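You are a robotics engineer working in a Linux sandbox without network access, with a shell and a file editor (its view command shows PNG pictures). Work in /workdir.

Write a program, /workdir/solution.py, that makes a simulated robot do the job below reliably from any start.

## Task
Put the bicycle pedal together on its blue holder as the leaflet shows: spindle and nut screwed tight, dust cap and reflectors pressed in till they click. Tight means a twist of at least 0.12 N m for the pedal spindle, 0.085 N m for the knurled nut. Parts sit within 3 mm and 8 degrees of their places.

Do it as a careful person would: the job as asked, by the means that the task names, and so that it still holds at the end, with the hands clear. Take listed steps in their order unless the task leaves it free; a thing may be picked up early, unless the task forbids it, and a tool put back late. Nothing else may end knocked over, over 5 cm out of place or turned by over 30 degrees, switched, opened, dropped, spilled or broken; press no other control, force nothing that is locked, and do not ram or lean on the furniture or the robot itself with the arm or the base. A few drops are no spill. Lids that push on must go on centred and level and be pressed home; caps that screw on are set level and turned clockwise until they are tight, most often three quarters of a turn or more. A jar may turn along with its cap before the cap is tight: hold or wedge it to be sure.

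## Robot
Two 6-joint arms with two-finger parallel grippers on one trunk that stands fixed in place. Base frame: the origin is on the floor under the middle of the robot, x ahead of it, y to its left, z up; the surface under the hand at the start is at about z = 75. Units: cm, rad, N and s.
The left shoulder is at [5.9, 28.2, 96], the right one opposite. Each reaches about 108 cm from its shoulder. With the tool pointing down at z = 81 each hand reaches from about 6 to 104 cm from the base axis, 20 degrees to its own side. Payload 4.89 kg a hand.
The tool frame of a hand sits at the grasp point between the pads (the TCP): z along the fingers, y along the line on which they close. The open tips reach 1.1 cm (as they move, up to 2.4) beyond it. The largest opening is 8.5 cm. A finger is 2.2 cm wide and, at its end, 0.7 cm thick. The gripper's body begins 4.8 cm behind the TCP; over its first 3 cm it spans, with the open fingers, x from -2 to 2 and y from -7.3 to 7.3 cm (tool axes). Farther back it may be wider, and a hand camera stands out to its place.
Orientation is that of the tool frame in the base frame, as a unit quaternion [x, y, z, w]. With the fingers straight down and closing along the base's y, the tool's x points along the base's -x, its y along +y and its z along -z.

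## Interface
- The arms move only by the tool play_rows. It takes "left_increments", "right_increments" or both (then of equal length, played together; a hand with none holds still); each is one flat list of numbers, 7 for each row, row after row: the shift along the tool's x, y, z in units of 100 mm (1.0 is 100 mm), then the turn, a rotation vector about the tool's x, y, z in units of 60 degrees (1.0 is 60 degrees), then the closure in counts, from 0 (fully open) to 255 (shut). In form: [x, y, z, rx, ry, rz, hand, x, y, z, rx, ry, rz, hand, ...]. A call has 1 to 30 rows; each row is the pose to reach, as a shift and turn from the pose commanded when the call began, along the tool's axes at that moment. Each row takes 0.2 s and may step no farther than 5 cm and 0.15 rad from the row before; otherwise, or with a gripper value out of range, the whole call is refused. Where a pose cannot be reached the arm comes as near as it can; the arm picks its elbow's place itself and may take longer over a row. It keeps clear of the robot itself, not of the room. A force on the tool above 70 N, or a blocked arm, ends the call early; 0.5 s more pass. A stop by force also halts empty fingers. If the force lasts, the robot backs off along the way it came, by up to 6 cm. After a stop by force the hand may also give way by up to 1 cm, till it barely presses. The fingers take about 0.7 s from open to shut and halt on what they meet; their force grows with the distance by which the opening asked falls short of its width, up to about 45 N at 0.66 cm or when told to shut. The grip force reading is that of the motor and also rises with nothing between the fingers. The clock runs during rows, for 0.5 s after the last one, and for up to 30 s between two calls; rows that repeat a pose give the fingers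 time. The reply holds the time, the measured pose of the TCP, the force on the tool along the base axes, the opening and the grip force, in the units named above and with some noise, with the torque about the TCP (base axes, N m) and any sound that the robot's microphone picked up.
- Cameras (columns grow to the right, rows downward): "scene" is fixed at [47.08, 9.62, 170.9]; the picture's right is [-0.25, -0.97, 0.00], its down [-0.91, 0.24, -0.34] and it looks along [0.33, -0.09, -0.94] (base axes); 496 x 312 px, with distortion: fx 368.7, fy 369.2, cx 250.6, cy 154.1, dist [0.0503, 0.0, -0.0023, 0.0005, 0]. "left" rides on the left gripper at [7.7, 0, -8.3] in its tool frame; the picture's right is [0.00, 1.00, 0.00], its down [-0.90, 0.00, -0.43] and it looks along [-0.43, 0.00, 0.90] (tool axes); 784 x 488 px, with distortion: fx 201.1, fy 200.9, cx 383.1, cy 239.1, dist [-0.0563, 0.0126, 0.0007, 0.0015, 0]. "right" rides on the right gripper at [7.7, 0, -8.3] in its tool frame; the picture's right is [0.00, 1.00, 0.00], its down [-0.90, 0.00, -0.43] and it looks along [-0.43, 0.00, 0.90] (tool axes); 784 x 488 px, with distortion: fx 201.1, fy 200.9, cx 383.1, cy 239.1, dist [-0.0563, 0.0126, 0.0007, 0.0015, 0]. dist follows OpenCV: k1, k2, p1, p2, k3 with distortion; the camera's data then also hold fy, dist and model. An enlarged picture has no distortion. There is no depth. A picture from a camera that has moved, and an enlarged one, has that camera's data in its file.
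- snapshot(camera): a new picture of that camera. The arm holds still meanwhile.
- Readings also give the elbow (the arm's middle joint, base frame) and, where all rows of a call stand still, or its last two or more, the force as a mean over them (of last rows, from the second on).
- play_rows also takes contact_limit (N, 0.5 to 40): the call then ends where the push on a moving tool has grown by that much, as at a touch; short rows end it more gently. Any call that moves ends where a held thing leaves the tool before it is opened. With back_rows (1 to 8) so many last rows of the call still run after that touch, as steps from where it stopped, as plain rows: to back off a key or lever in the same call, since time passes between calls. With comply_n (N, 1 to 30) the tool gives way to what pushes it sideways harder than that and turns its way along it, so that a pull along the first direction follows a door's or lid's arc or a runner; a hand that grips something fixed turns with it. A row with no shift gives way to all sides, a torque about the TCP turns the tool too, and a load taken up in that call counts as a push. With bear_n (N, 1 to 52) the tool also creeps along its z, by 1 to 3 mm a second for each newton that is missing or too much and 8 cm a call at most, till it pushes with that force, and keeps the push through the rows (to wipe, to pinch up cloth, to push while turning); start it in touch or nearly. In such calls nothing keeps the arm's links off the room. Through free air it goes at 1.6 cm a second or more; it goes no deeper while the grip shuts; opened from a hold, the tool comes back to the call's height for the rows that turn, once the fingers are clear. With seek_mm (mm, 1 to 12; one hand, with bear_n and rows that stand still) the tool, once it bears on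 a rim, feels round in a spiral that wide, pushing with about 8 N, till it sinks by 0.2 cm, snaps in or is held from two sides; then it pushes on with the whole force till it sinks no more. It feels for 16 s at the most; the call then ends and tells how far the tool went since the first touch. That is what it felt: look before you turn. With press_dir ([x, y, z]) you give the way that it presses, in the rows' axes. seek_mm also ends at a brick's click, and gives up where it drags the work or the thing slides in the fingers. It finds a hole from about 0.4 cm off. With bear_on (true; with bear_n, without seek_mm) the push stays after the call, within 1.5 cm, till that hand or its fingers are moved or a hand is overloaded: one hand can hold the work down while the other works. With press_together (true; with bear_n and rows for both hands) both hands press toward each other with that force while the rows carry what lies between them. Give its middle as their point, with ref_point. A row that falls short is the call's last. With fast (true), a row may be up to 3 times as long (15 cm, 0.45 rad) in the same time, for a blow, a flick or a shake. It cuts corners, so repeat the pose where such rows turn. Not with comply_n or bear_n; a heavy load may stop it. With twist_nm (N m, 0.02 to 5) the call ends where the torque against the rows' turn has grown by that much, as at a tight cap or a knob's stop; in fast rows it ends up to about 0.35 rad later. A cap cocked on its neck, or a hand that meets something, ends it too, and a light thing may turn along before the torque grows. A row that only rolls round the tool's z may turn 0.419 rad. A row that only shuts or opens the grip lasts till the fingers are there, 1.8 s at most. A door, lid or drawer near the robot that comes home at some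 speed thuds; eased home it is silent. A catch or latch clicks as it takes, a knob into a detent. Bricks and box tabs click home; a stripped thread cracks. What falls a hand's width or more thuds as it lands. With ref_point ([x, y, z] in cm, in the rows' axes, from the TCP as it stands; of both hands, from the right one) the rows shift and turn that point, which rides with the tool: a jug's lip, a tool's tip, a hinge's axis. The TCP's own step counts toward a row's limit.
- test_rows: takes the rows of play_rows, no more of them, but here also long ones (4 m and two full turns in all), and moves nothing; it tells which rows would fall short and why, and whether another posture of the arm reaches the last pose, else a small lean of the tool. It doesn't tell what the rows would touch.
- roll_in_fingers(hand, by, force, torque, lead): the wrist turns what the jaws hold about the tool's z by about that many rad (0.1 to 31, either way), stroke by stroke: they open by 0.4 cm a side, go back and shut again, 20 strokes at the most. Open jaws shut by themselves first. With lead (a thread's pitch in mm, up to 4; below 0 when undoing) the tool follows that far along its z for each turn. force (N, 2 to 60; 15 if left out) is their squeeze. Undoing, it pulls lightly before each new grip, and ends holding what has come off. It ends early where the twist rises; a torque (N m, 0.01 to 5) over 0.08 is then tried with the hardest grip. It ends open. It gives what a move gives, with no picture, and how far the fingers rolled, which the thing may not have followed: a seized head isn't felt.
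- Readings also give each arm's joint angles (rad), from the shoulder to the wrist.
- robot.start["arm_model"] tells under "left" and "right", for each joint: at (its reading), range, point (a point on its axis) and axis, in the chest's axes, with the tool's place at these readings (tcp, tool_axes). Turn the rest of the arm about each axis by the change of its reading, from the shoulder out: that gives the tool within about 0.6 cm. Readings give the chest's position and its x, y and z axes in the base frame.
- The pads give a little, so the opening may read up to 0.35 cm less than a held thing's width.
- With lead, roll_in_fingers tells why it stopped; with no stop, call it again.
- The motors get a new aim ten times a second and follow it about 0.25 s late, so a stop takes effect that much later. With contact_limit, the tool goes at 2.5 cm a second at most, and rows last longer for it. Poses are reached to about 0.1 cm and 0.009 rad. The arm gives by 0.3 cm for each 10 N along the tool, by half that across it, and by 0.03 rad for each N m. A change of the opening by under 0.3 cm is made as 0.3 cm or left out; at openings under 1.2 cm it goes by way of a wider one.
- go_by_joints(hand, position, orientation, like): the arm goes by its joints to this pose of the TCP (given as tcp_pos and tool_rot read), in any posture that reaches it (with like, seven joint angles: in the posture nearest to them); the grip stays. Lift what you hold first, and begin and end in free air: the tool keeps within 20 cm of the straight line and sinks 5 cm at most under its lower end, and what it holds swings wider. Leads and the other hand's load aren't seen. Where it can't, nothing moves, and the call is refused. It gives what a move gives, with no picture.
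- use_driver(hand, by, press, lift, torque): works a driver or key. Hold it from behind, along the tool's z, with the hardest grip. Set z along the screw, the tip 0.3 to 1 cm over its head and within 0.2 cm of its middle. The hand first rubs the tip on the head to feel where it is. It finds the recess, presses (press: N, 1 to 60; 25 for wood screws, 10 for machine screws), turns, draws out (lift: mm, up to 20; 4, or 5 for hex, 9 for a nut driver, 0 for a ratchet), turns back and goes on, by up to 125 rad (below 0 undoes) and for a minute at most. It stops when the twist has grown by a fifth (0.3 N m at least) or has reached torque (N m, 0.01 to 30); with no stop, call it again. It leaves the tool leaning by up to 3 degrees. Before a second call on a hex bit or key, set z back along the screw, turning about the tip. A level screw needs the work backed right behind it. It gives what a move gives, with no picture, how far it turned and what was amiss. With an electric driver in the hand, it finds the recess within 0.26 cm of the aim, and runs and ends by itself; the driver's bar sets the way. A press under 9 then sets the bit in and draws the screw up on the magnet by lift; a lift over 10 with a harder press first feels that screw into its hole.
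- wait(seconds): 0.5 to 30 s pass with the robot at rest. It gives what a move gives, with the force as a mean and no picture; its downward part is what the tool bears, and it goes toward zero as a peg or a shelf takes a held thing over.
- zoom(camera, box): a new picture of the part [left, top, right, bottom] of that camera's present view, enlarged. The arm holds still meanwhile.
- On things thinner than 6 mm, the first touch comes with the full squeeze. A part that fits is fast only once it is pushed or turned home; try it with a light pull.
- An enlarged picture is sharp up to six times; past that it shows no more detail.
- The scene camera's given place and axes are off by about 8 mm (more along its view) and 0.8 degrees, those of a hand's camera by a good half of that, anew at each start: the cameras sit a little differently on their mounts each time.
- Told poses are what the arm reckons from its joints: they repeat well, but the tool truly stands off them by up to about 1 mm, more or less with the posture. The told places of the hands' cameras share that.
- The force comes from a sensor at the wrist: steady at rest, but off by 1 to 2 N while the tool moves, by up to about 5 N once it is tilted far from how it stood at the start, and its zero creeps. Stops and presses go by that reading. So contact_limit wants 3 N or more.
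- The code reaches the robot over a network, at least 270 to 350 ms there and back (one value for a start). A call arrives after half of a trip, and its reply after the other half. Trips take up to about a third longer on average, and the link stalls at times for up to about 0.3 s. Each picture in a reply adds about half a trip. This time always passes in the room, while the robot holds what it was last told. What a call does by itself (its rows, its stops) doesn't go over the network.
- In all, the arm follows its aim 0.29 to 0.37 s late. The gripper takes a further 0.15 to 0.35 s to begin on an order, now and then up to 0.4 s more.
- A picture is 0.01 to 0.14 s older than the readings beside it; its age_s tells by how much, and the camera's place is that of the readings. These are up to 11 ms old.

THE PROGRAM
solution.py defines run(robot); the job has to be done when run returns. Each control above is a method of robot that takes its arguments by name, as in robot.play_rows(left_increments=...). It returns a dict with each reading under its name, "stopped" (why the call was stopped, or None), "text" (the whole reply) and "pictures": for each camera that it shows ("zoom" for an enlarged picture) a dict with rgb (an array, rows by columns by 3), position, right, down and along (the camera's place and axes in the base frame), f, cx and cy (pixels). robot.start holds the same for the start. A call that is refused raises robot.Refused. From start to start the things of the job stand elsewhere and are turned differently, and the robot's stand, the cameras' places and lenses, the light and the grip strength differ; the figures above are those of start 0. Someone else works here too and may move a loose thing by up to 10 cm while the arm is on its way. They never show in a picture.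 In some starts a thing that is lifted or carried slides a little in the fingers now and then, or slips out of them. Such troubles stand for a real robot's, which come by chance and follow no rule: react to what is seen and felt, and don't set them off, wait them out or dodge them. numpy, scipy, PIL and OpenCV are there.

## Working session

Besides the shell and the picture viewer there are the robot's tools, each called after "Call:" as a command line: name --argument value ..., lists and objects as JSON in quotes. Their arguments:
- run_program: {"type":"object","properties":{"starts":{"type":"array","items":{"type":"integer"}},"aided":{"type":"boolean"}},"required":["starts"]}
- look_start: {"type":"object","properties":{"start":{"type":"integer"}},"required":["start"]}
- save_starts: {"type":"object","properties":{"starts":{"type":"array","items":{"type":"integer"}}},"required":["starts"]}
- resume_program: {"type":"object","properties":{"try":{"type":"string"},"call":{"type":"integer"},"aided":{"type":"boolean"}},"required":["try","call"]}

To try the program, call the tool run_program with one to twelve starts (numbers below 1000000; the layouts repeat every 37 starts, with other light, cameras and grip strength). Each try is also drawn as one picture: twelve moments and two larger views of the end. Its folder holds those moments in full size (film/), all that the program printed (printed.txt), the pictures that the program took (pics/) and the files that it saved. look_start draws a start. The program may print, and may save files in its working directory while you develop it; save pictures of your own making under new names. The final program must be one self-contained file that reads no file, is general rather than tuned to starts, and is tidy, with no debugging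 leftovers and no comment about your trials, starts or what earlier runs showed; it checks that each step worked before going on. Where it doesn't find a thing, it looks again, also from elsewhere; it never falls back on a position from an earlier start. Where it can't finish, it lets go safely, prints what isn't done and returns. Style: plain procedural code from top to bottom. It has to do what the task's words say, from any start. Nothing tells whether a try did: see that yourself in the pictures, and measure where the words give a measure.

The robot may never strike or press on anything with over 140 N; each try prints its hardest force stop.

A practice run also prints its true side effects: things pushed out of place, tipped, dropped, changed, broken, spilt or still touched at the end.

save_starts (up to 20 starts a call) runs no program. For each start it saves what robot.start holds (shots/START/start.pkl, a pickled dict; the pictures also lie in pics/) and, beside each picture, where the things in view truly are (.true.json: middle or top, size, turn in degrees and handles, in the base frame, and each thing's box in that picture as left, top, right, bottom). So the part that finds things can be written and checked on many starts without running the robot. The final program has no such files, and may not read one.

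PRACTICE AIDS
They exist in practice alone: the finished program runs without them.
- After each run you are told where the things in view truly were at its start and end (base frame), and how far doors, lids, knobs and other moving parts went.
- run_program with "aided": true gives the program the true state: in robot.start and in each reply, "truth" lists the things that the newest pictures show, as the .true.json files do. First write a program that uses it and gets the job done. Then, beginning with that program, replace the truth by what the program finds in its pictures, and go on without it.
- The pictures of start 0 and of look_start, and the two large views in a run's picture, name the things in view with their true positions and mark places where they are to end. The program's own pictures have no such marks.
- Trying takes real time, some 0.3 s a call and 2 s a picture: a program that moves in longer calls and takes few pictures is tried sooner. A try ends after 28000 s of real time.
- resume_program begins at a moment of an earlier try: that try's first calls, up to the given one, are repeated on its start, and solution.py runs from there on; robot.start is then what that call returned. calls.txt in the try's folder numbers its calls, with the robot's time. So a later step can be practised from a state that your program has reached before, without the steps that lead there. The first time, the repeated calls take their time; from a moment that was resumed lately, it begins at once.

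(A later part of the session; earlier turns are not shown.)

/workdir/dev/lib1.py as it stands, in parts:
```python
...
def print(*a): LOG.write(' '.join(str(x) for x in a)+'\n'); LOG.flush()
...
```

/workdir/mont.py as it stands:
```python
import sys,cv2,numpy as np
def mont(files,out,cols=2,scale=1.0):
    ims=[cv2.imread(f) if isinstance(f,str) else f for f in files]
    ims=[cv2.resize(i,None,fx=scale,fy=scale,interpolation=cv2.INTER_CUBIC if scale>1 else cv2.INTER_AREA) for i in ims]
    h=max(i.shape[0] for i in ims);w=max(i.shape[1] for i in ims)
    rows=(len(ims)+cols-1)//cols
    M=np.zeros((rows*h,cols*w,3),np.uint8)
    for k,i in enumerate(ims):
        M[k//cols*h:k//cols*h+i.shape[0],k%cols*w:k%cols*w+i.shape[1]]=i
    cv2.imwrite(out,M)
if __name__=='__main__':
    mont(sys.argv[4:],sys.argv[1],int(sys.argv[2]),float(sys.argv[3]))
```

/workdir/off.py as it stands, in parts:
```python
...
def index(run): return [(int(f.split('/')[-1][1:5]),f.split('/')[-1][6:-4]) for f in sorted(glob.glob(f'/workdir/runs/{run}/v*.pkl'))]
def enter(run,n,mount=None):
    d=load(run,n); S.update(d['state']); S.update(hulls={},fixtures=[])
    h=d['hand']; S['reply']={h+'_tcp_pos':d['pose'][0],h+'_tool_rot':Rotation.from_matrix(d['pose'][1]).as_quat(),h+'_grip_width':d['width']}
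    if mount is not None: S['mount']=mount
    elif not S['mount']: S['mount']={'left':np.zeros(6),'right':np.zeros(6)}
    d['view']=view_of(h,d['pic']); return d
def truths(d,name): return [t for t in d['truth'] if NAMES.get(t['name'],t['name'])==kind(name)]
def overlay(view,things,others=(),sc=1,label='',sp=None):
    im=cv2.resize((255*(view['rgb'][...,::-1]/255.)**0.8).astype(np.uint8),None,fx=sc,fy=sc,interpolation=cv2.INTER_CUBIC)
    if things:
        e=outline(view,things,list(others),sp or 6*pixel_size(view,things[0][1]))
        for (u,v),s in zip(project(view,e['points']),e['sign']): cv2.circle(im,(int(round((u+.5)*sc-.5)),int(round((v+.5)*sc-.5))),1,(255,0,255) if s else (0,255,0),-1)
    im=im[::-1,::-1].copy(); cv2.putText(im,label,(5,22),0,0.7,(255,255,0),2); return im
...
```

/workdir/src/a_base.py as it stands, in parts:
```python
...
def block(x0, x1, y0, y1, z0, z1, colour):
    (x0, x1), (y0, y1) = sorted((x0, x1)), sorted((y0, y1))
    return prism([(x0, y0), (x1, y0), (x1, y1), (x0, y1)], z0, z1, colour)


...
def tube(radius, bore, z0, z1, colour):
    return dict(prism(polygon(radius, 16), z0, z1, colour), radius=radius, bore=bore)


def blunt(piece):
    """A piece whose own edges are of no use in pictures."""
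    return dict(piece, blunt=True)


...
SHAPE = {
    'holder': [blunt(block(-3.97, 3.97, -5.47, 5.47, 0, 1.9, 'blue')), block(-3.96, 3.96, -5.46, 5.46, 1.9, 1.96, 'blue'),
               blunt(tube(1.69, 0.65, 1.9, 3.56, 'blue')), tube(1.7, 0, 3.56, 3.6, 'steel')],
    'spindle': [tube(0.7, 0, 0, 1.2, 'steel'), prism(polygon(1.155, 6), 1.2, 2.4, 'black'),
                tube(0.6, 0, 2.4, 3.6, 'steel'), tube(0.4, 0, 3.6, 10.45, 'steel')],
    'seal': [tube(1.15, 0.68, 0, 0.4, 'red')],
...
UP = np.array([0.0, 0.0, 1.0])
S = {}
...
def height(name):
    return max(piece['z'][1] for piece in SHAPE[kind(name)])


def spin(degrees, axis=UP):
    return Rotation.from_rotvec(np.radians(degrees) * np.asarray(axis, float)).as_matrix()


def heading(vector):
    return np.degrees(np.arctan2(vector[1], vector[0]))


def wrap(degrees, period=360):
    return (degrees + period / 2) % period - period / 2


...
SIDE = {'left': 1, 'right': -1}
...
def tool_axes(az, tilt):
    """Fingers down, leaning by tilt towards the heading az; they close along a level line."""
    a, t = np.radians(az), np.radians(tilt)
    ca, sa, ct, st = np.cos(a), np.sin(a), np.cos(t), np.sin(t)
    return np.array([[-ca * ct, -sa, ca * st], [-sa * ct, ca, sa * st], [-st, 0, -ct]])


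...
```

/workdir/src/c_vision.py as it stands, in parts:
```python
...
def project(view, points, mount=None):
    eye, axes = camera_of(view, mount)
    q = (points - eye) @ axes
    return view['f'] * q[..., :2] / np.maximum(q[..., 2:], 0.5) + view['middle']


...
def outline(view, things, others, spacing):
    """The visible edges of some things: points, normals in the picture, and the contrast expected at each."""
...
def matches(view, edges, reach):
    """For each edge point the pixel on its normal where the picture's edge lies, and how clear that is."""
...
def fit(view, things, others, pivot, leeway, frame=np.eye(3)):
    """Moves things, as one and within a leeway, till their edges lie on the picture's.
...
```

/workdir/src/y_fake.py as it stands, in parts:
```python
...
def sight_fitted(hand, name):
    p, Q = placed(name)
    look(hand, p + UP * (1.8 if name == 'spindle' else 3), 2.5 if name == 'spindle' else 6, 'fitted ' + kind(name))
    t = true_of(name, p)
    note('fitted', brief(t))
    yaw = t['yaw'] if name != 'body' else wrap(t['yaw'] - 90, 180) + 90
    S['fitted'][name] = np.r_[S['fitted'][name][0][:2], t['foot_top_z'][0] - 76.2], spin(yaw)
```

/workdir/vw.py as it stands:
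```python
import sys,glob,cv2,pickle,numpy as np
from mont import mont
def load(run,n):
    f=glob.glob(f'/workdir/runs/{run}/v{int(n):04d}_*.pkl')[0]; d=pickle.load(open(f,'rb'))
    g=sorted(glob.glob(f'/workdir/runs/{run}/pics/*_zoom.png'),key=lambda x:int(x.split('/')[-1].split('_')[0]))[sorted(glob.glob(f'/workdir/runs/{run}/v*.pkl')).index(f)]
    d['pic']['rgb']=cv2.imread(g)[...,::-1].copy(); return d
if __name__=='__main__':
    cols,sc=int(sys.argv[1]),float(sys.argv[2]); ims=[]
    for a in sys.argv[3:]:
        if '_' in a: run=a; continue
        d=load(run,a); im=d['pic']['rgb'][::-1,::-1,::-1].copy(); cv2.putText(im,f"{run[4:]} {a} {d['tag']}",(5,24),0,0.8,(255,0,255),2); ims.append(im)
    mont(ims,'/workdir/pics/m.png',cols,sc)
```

View /workdir/pics/m1.png

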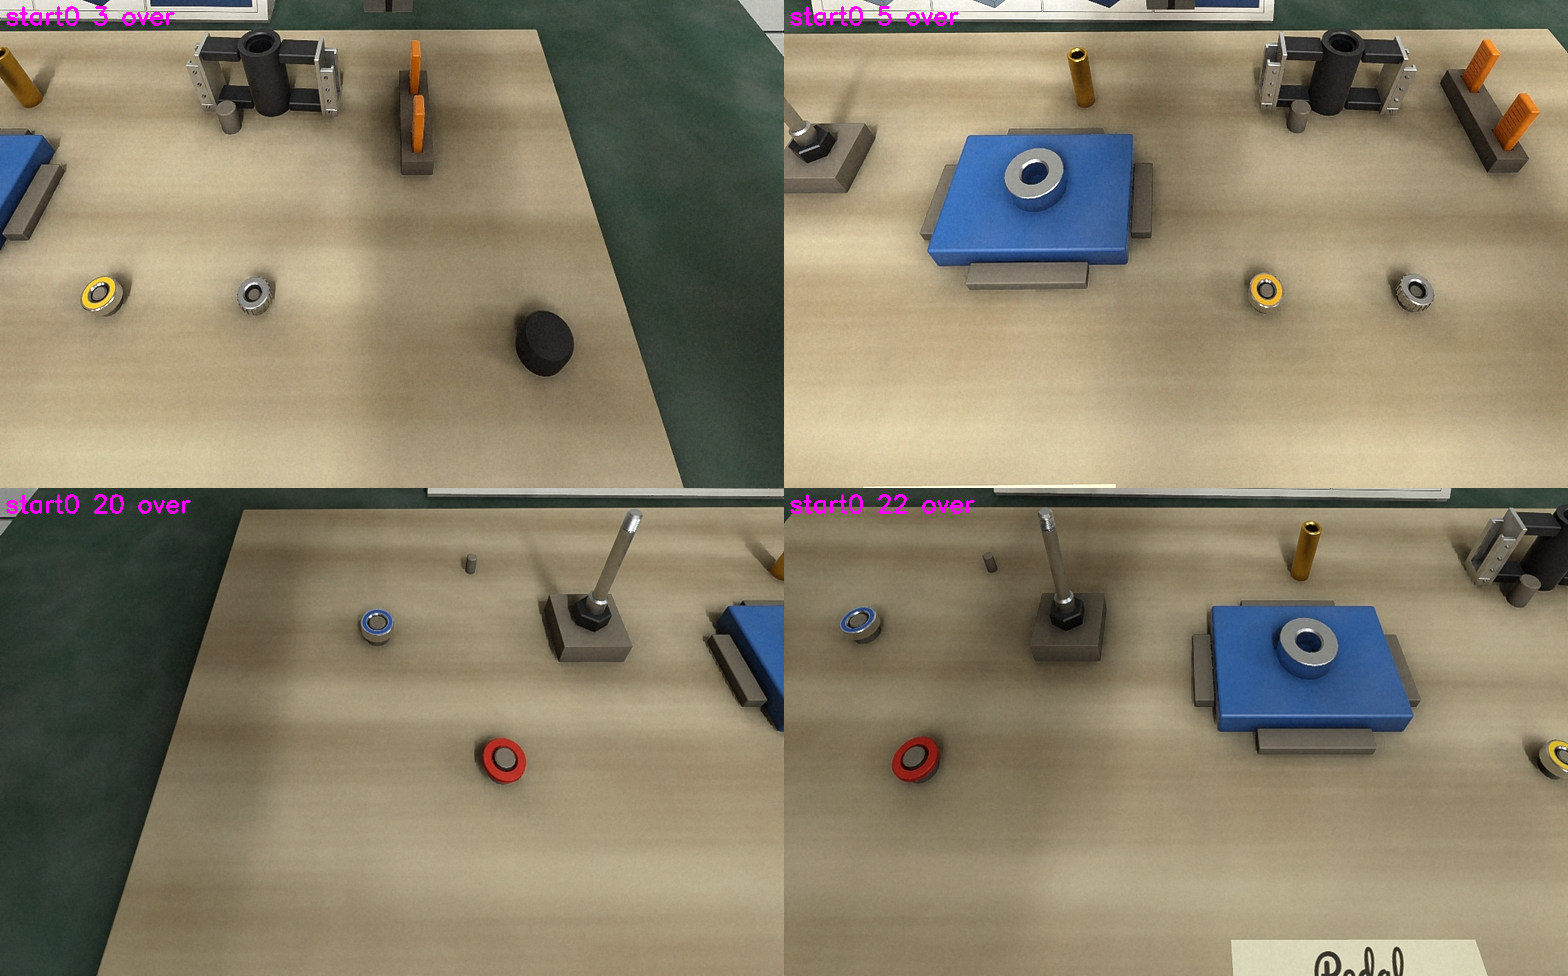

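View /workdir/pics/m2.png

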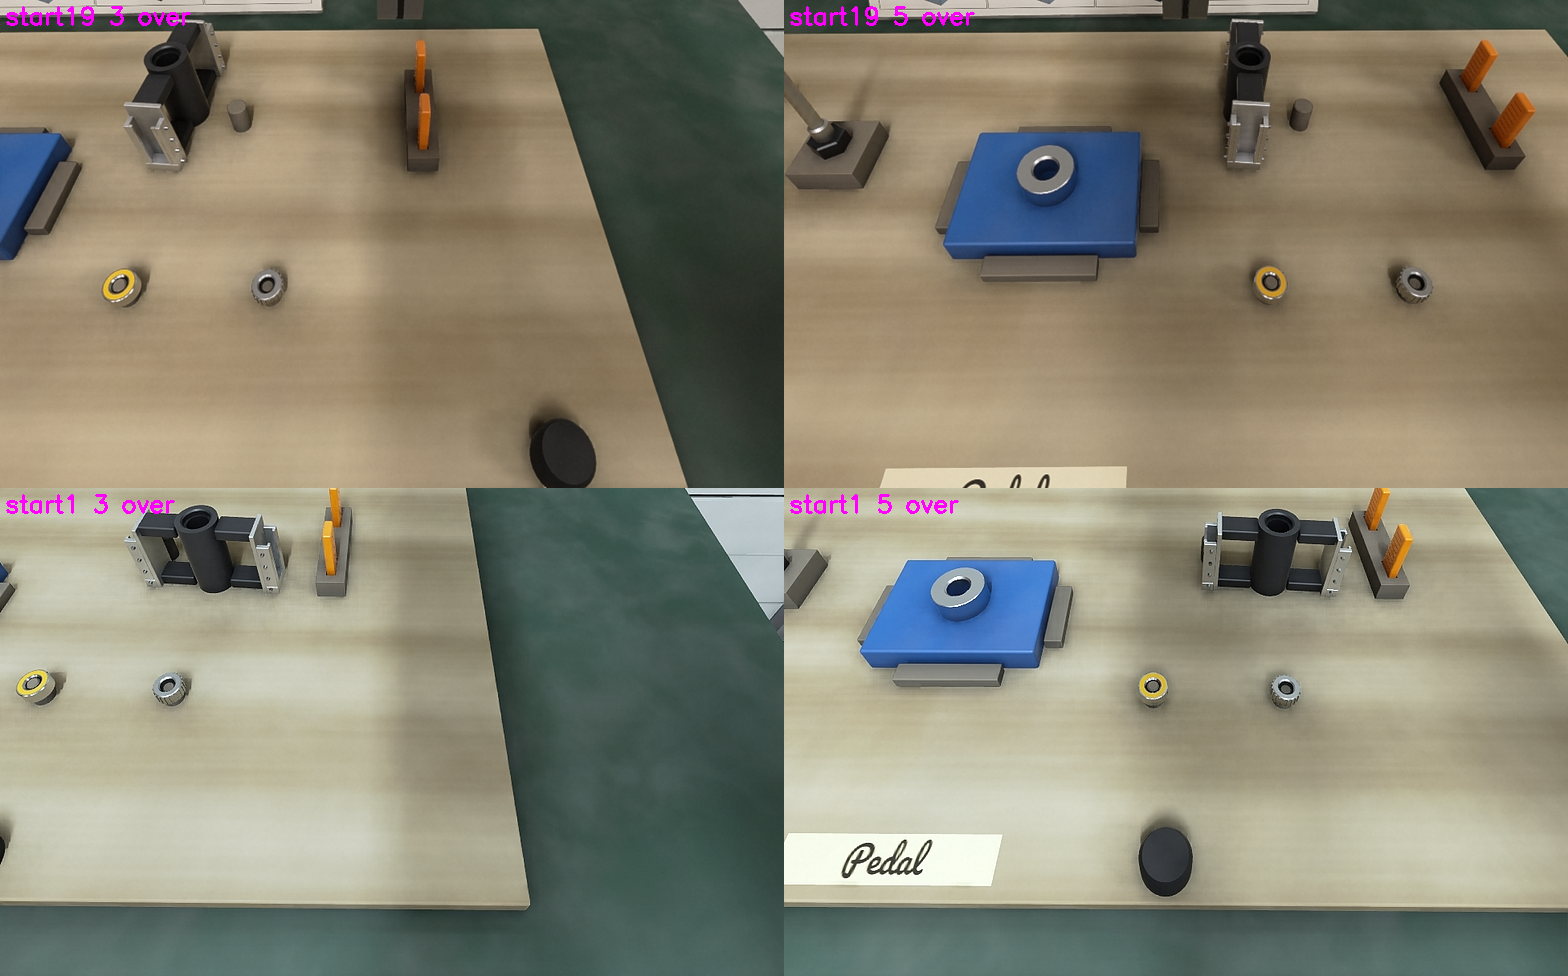

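```bash
cd /workdir; python3 - <<'E'
import re
s=open('src/a_base.py').read()
s=s.replace("block(-3.96, 3.96, -5.46, 5.46, 1.9, 1.96, 'blue')","block(-3.97, 3.97, -5.47, 5.47, 1.88, 1.93, 'blue')").replace("blunt(block(-3.97, 3.97, -5.47, 5.47, 0, 1.9, 'blue'))","blunt(block(-3.97, 3.97, -5.47, 5.47, 0, 1.88, 'blue'))").replace("tube(1.7, 0, 3.56, 3.6, 'steel')","tube(1.705, 0, 3.58, 3.6, 'steel')").replace("tube(1.69, 0.65, 1.9, 3.56, 'blue')","tube(1.7, 0.65, 1.9, 3.58, 'blue')")
open('src/a_base.py','w').write(s)
E
cat > t4.py <<'E'
from off import *
import pickle
# reference mounts with holder z tied to the truth
def cal_ref(run):
    M={'left':np.zeros(6),'right':np.zeros(6)}; H={}
    for h in SIDE:
        ds=[d for d in (enter(run,n,M) for n,t in index(run) if t=='cal') if d['hand']==h]
        S['holder']=ds[0]['state']['holder']; views=[d['view'] for d in ds]
        for leeway in ((1.5, 1.5, 1.5, 0, 0, 6), (0.2, 0.2, 0.2, 0, 0, 1), (0.05, 0.05, 0, 0, 0, 0)):
            p,Q=S['holder']; pairs=[]
            for view in views:
                (where,), score = fit(view, [(SHAPE['holder'], p, Q)], [view['gripper']], p + UP * 2, leeway)
                if score > 0.4:
                    edges = outline(view, [(SHAPE['holder'], *where)], [view['gripper']], 0.15)
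                    targets, clear = matches(view, edges, 2)
                    local = (edges['points'] - where[0]) @ where[1]
                    pairs.append((view, local, targets, edges['normals'] * (clear * (1 + (local[:, 2] > 3)))[:, None]))
            T=ds[0]['state']['holder'][0]
            def misses(x):
                each = [((project(view, local @ spin(x[9]).T + x[6:9], x[:6]) - targets) * normals).sum(1) for view, local, targets, normals in pairs]
                return np.concatenate(each + [3 * x[:3], 200 * x[3:6]]+[np.full(50,40*(x[8]-76.2))])
            x = least_squares(misses, np.r_[M[h], p, heading(Q[:, 0])], loss='soft_l1', x_scale='jac').x
            M[h]=x[:6]; S['holder']=(x[6:9],spin(x[9]))
        H[h]=S['holder']
        print(run,h,len(pairs),x[:3],np.degrees(x[3:6]),x[6:9]-T,round(x[9],2),round(np.std(misses(x)),2))
    return M,H
R={r:cal_ref(r) for r in ('021_start0','021_start6','021_start19','021_start1')}
pickle.dump(R,open('ref021.pkl','wb'))
E
time python3 t4.py
python3 vw.py 3 0.66 021_start0 44 47 51 165 168 172 193 196 200 225 228 232; cp pics/m.png pics/m1.png; python3 vw.py 3 0.66 021_start0 242 245 249 260 263 267 293 296 300 451 454 458 483 486 490; cp pics/m.png pics/m2.png
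```

```text
021_start0 left 6 [ 0.15 -0.44 -0.27] [-0.4   0.09 -0.2 ] [-0.07  0.08 -0.01] 0.05 0.85
021_start0 right 4 [0.17 0.38 0.34] [-0.47 -0.78  0.51] [-0.1   0.03 -0.01] -0.66 0.89
021_start6 left 4 [-0.26 -0.25  1.23] [0.09 0.61 0.62] [ 0.11 -0.04 -0.  ] 0.17 0.91
021_start6 right 6 [-0.56 -0.56 -0.11] [ 0.29  0.47 -0.28] [0.07 0.1  0.  ] 0.46 0.85
021_start19 left 4 [0.03 0.06 0.11] [-0.29  0.05  0.44] [-0.14 -0.03  0.  ] -0.1 0.83
021_start19 right 3 [ 0.43  0.61 -0.65] [-0.57 -0.41  0.23] [ 0.   -0.04 -0.  ] -0.24 0.88
021_start1 left 5 [-0.05 -0.19 -0.74] [-0.2   0.2   0.08] [0.01 0.08 0.01] 0.12 0.82
021_start1 right 2 [-0.16 -0.42 -0.36] [-0.19 -0.08 -0.29] [-0.02 -0.02  0.  ] -0.18 0.46
real	0m11.077s
user	0m16.666s
sys	0m0.418s
```

View /workdir/pics/m1.png

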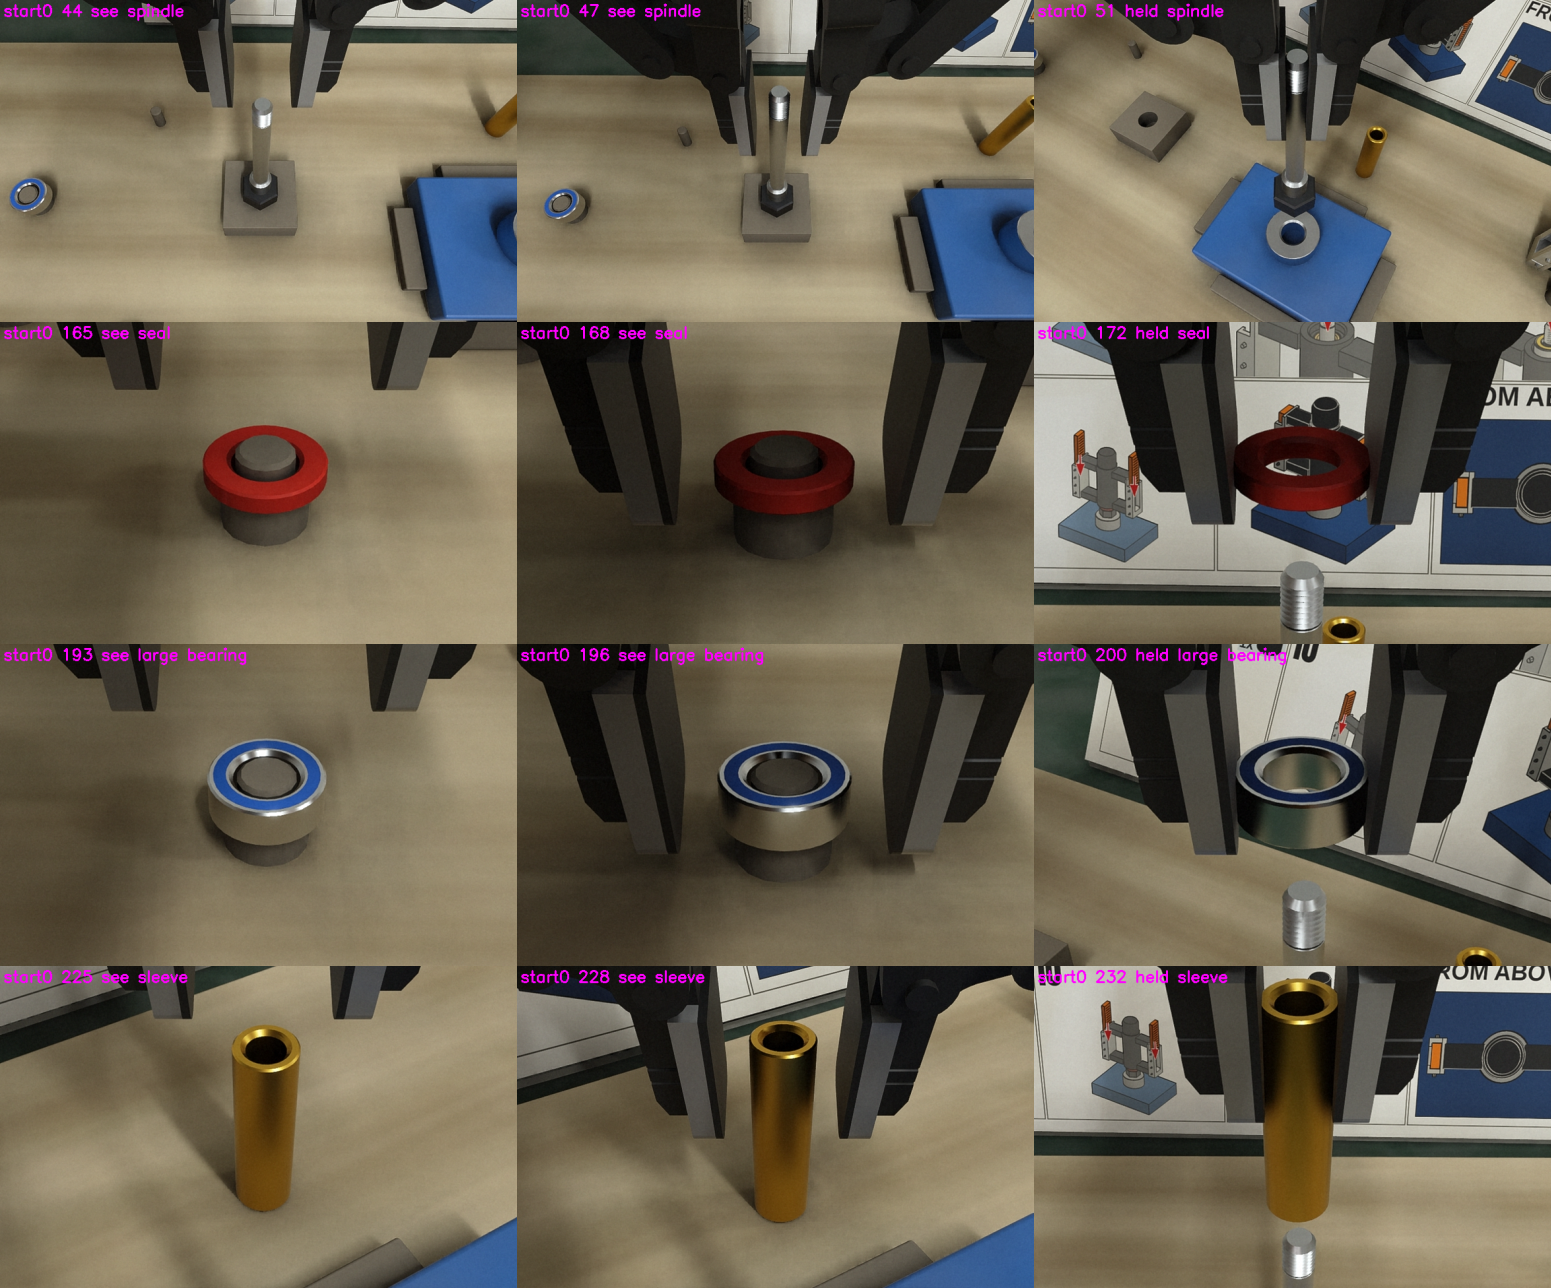

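View /workdir/pics/m2.png

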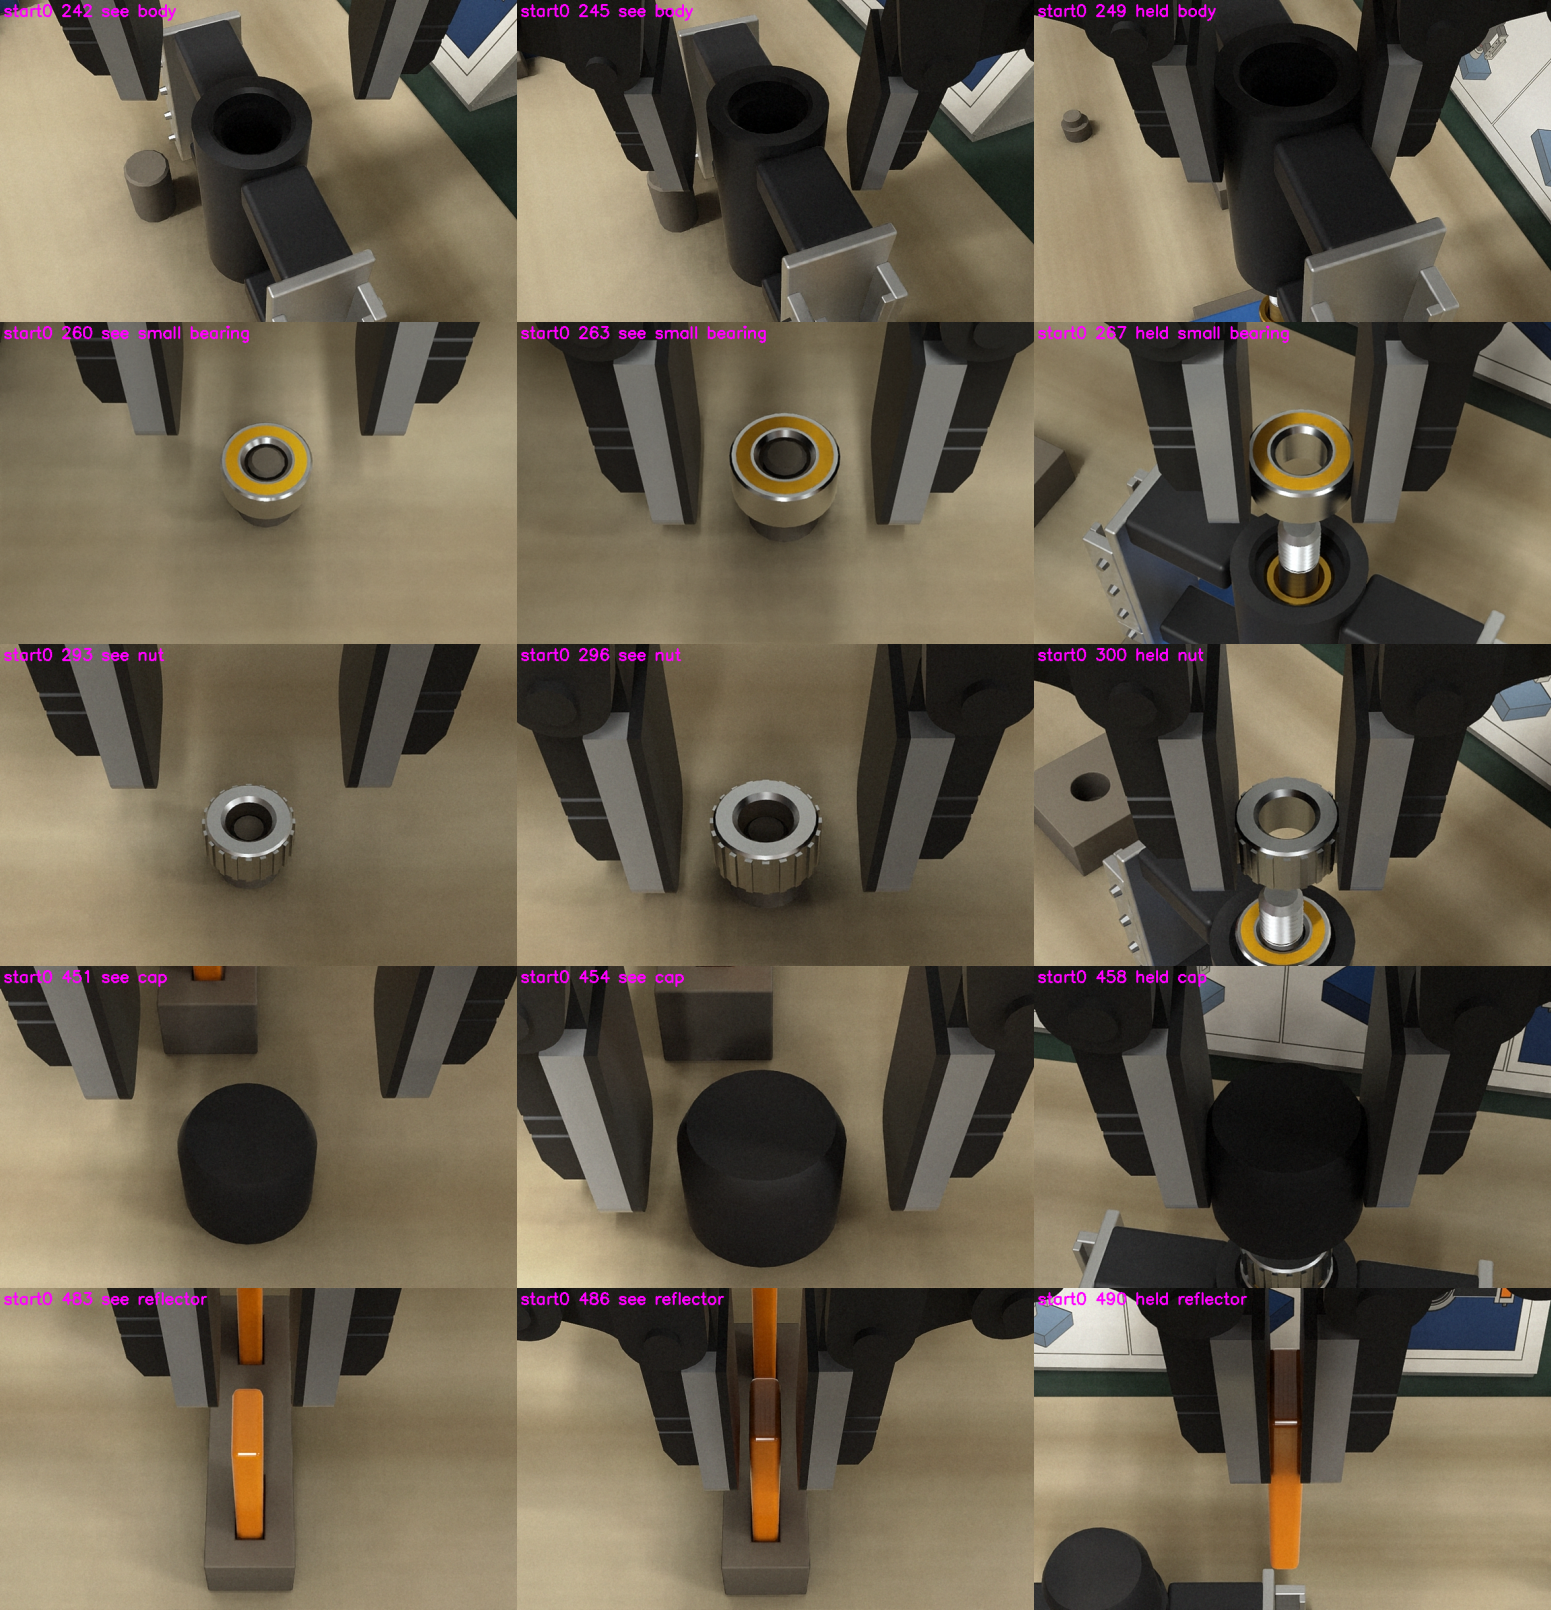

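```bash
cd /workdir; cat > t5.py <<'E'
from off import *
REF=pickle.load(open('ref021.pkl','rb'))
rng=np.random.default_rng(1)
def tp(t): return np.r_[t['centre'][:2],t['foot_top_z'][0]],spin(t['yaw'])
ims=[]
want=sys.argv[1:]
for run in REF:
    for n,tag in index(run):
        if not tag.startswith('see_'): continue
        name=tag[4:].replace('_',' ')
        if name not in want: continue
        d=enter(run,n,REF[run][0]); v=d['view']; tcp,R=d['pose']
        ts=sorted(truths(d,name),key=lambda t:np.linalg.norm(np.array(t['centre'][:2])-tcp[:2]))
        if not ts: continue
        p,Q=tp(ts[0]); off=REF[run][1][d['hand']][0]-d['state']['holder'][0]
        yaw={'body':10,'reflector':10,'spindle':30}.get(name,0)
        p0=p+rng.uniform(-.5,.5,3)*[1,1,.6]; Q0=spin(rng.uniform(-.7,.7)*yaw)@Q; t0=time.time()
        ((p1,Q1),),sc=fit(v,[(SHAPE[name],p0,Q0)],[v['gripper']],p0+UP*height(name)*0.7,(0.8,0.8,0.5,0,0,yaw))
        level=tool_axes(heading(R[:,1])-90,0)
        e=(p1-p)@level*[1,1,-1]
        print(run[9:],n,name,d['hand'][0],'err',e,'yaw %.1f'%wrap(heading(Q1[:,0])-heading(Q[:,0])),'score %.2f'%sc,'off',off@level*[1,1,-1],'%.1fs'%(time.time()-t0))
        ims.append(overlay(v,[(SHAPE[name],p1,Q1)],[v['gripper']],1,f'{run[9:]} {n} {sc:.2f}'))
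mont(ims[:12],'pics/m.png',3,0.66)
E
python3 t5.py seal 'large bearing' 'small bearing' nut
```

```text
0 165 seal l err [-0.25  0.04 -0.17] yaw 0.0 score 0.71 off [ 0.17  0.08 -0.01] 0.1s
0 168 seal l err [-0.37  0.06 -0.17] yaw 0.0 score 0.73 off [ 0.17  0.08 -0.01] 0.1s
0 193 large bearing l err [-0.04  0.08 -0.  ] yaw 0.0 score 0.69 off [ 0.17  0.08 -0.01] 0.2s
0 196 large bearing l err [-0.11  0.06 -0.06] yaw 0.0 score 0.71 off [ 0.17  0.08 -0.01] 0.1s
0 260 small bearing l err [-0.11  0.08 -0.15] yaw 0.0 score 0.67 off [ 0.17  0.08 -0.01] 0.1s
0 263 small bearing l err [-0.13  0.1  -0.13] yaw 0.0 score 0.68 off [ 0.17  0.08 -0.01] 0.1s
0 293 nut r err [-0.36  0.05 -0.62] yaw 0.0 score 0.52 off [ 0.2   0.03 -0.01] 0.1s
0 296 nut r err [-0.32  0.09 -0.41] yaw 0.0 score 0.63 off [ 0.2   0.03 -0.01] 0.1s
6 195 seal r err [-0.44  0.14 -0.31] yaw 0.0 score 0.70 off [-0.07  0.1   0.  ] 0.1s
6 198 seal r err [-0.52  0.16 -0.26] yaw 0.0 score 0.73 off [-0.07  0.1   0.  ] 0.1s
6 224 large bearing l err [-0.14 -0.   -0.02] yaw 0.0 score 0.67 off [-0.11 -0.03 -0.  ] 0.1s
6 227 large bearing l err [-0.17  0.01 -0.03] yaw 0.0 score 0.67 off [-0.11 -0.04 -0.  ] 0.2s
6 292 small bearing r err [-0.19  0.12 -0.33] yaw 0.0 score 0.65 off [-0.07  0.1   0.  ] 0.1s
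6 295 small bearing r err [-0.2   0.11 -0.27] yaw 0.0 score 0.73 off [-0.07  0.1   0.  ] 0.1s
6 324 nut r err [-0.39  0.15 -0.71] yaw 0.0 score 0.54 off [-0.07  0.1   0.  ] 0.1s
6 327 nut r err [-0.39  0.15 -0.56] yaw 0.0 score 0.63 off [-0.07  0.1   0.  ] 0.1s
19 159 seal l err [-0.09 -0.04 -0.19] yaw 0.0 score 0.71 off [ 0.14 -0.03  0.  ] 0.1s
19 162 seal l err [-0.17 -0.03 -0.17] yaw 0.0 score 0.74 off [ 0.14 -0.03  0.  ] 0.1s
19 175 large bearing l err [ 0.08 -0.03 -0.02] yaw 0.0 score 0.69 off [ 0.14 -0.03  0.  ] 0.2s
19 178 large bearing l err [ 0.06 -0.03 -0.03] yaw 0.0 score 0.70 off [ 0.14 -0.03  0.  ] 0.2s
19 243 small bearing l err [ 0.05 -0.04 -0.08] yaw 0.0 score 0.68 off [ 0.23 -0.08  0.  ] 0.1s
19 246 small bearing l err [ 0.03 -0.03 -0.05] yaw 0.0 score 0.71 off [ 0.23 -0.08  0.  ] 0.1s
19 276 nut r err [-0.52 -0.   -0.6 ] yaw 0.0 score 0.56 off [ 0.1  -0.04 -0.  ] 0.1s
19 279 nut r err [-0.61 -0.01 -0.52] yaw 0.0 score 0.61 off [ 0.1  -0.04 -0.  ] 0.1s
1 156 seal l err [-0.31  0.07 -0.29] yaw 0.0 score 0.71 off [-0.03  0.13  0.01] 0.1s
1 159 seal l err [-0.33  0.08 -0.22] yaw 0.0 score 0.73 off [-0.03  0.13  0.01] 0.1s
1 178 large bearing l err [-0.03  0.11 -0.01] yaw 0.0 score 0.70 off [-0.11  0.08  0.01] 0.1s
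1 181 large bearing l err [-0.05  0.11 -0.02] yaw 0.0 score 0.72 off [-0.11  0.08  0.01] 0.1s
1 244 small bearing l err [-0.15  0.08 -0.3 ] yaw 0.0 score 0.64 off [0.02 0.08 0.01] 0.1s
1 247 small bearing l err [-0.11  0.06 -0.16] yaw 0.0 score 0.74 off [0.02 0.08 0.01] 0.1s
1 278 nut l err [-0.4   0.05 -0.57] yaw 0.0 score 0.50 off [0.03 0.08 0.01] 0.1s
1 281 nut l err [-0.49  0.07 -0.56] yaw 0.0 score 0.64 off [0.03 0.08 0.01] 0.1s
```

View /workdir/pics/m.png

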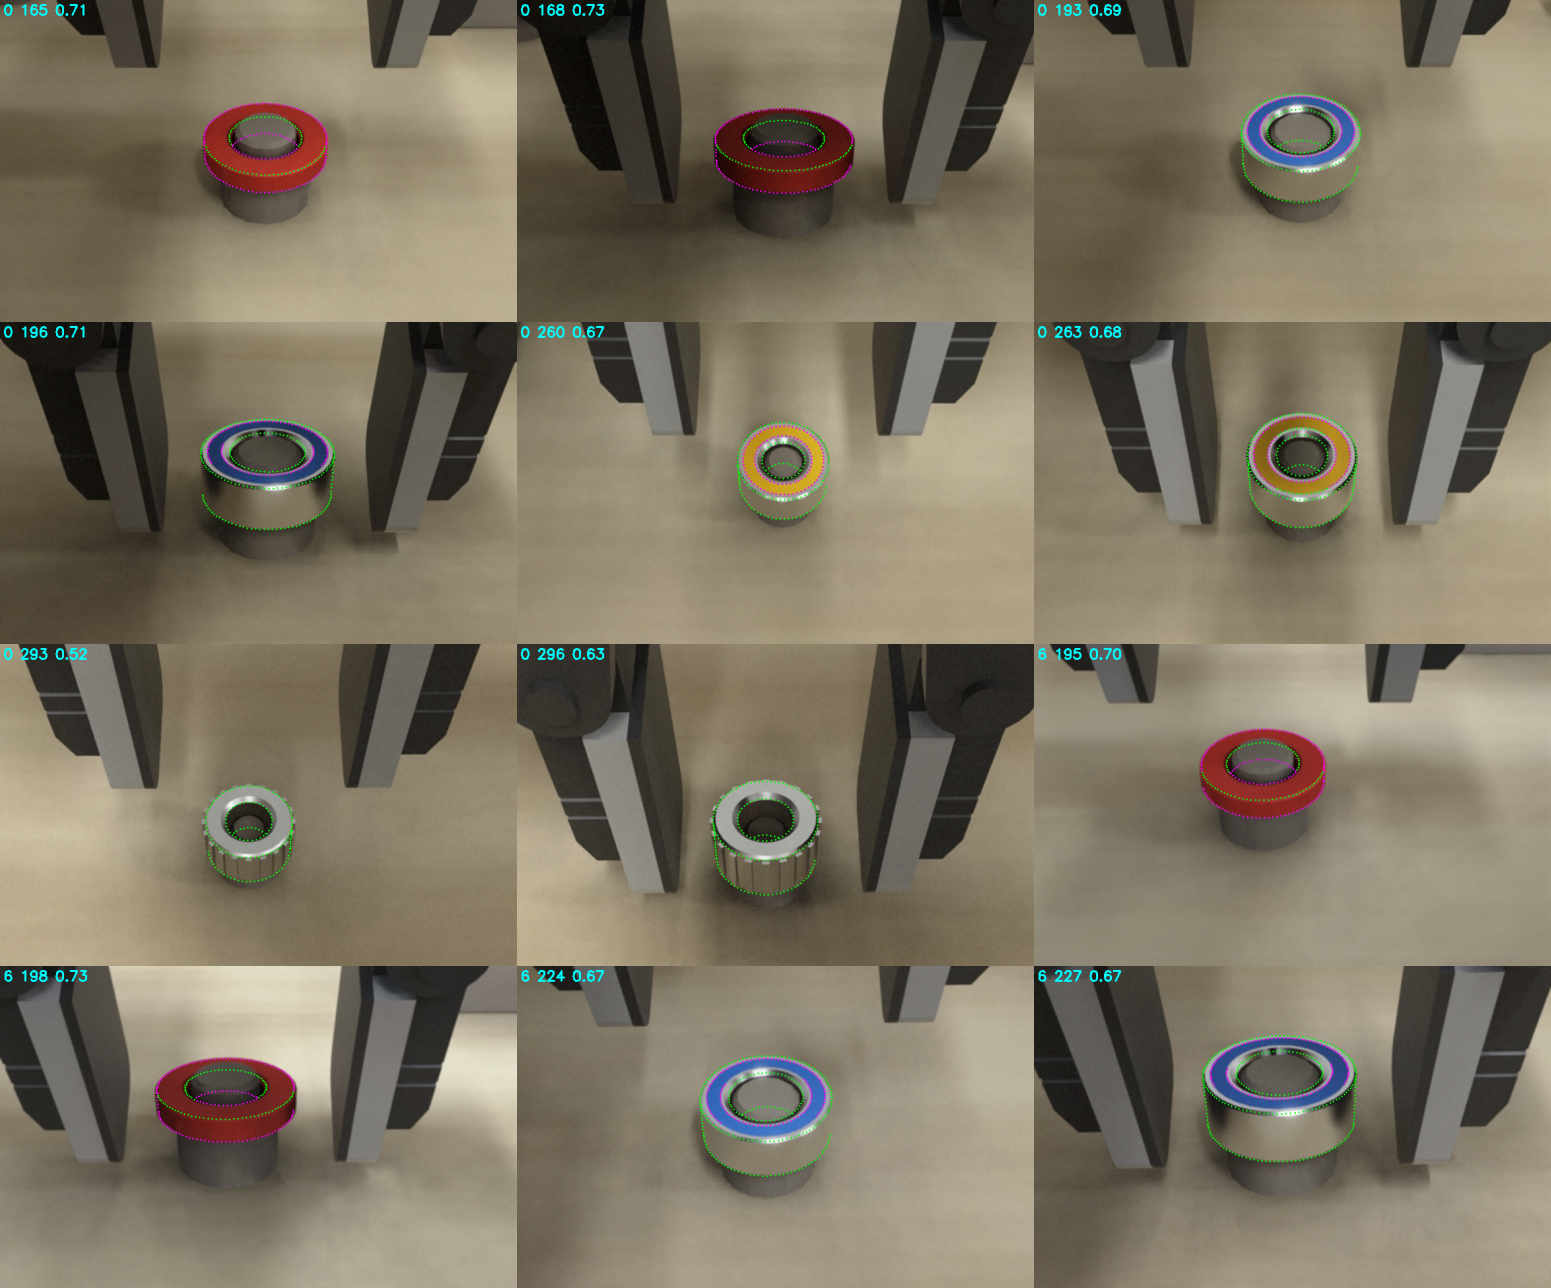

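```bash
cd /workdir; cat > t6.py <<'E'
from off import *
ims=[]
for run,n in (('021_start0',3),('021_start1',3),('021_start6',5),('021_start0',296),('021_start1',281),('021_start0',300),('021_start0',47),('021_start0',245),('021_start0',301)):
    d=enter(run,n); rgb=d['view']['rgb']; r,g,b=rgb.transpose(2,0,1)
    c=(b-r)/(b+r+12); c=c-np.median(c)
    im=np.clip(100+c/0.15*100,0,255).astype(np.uint8)[::-1,::-1]
    ims.append(cv2.cvtColor(im,cv2.COLOR_GRAY2BGR))
mont(ims,'pics/m.png',3,0.66)
E
python3 t6.py
```

```text
(no output)
```

View /workdir/pics/m.png

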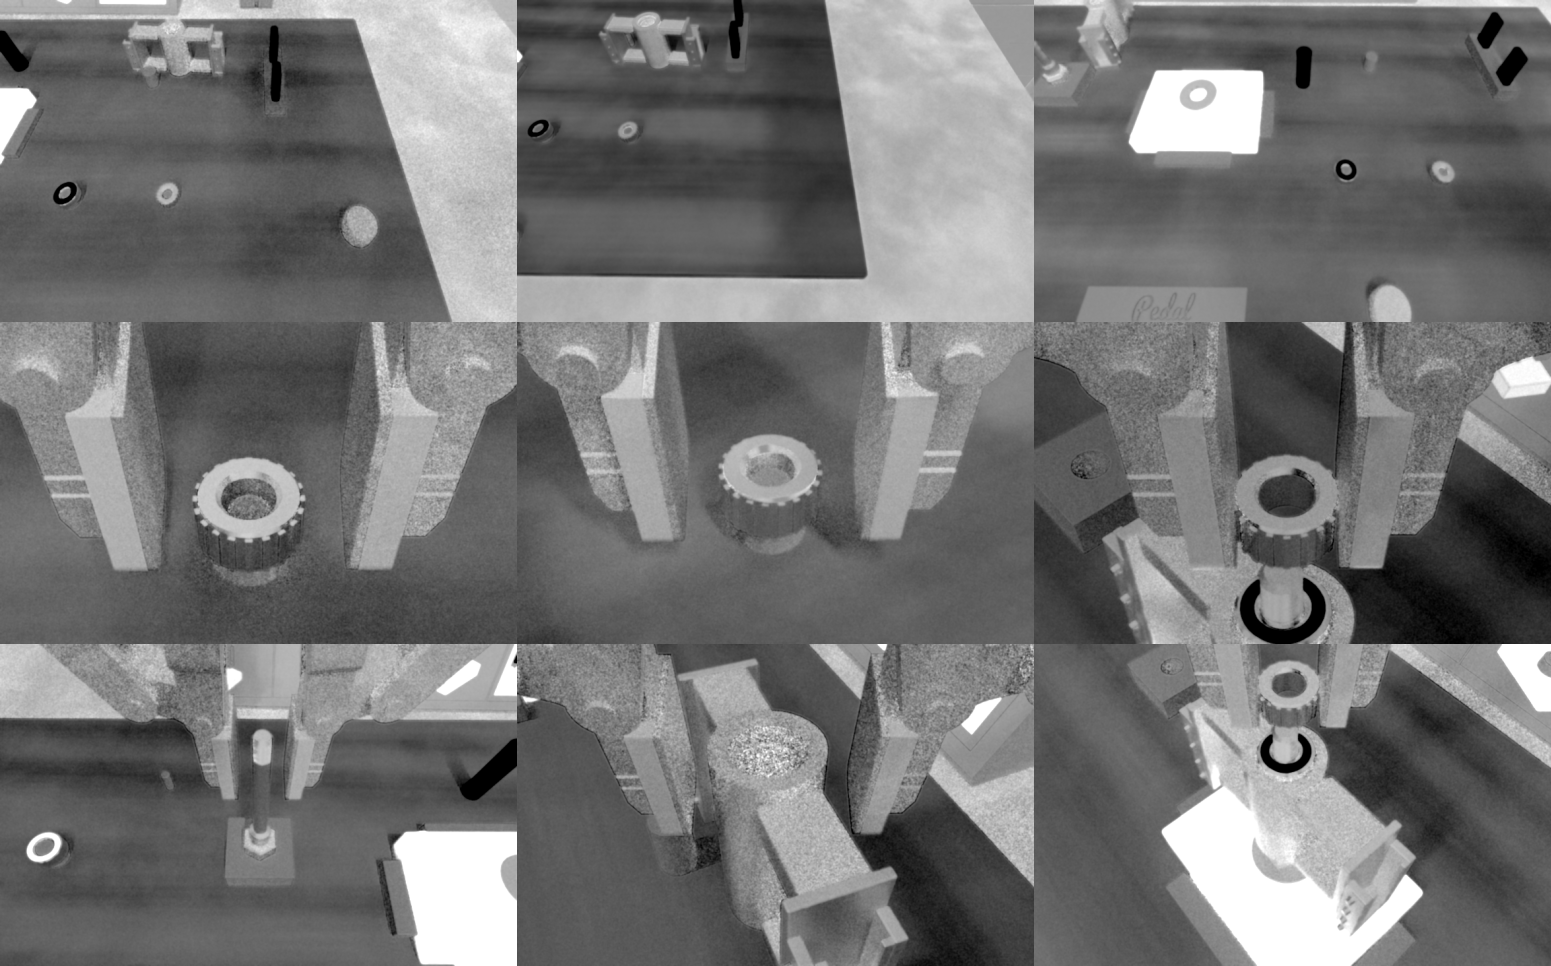

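```bash
cd /workdir; python3 vw.py 2 1 021_start0 3 483 478 533 >/dev/null; python3 - <<'E'
import cv2
from vw import load
from mont import mont
def crop(run,n,box,sc):
    im=load(run,n)['pic']['rgb'][::-1,::-1,::-1]; x0,y0,x1,y1=box
    return cv2.resize((255*(im[y0:y1,x0:x1]/255.)**.7).astype('uint8'),None,fx=sc,fy=sc,interpolation=cv2.INTER_CUBIC)
mont([crop('021_start0',47,(300,100,500,380),3),crop('021_start0',51,(300,50,500,380),3),crop('021_start0',108,(250,100,550,400),2),],'pics/m1.png',3,1)
mont([crop('021_start0',n,(0,0,784,488),1) for n in (478,533,515,523)],'pics/m2.png',2,1)
E
```

```text
(no output)
```

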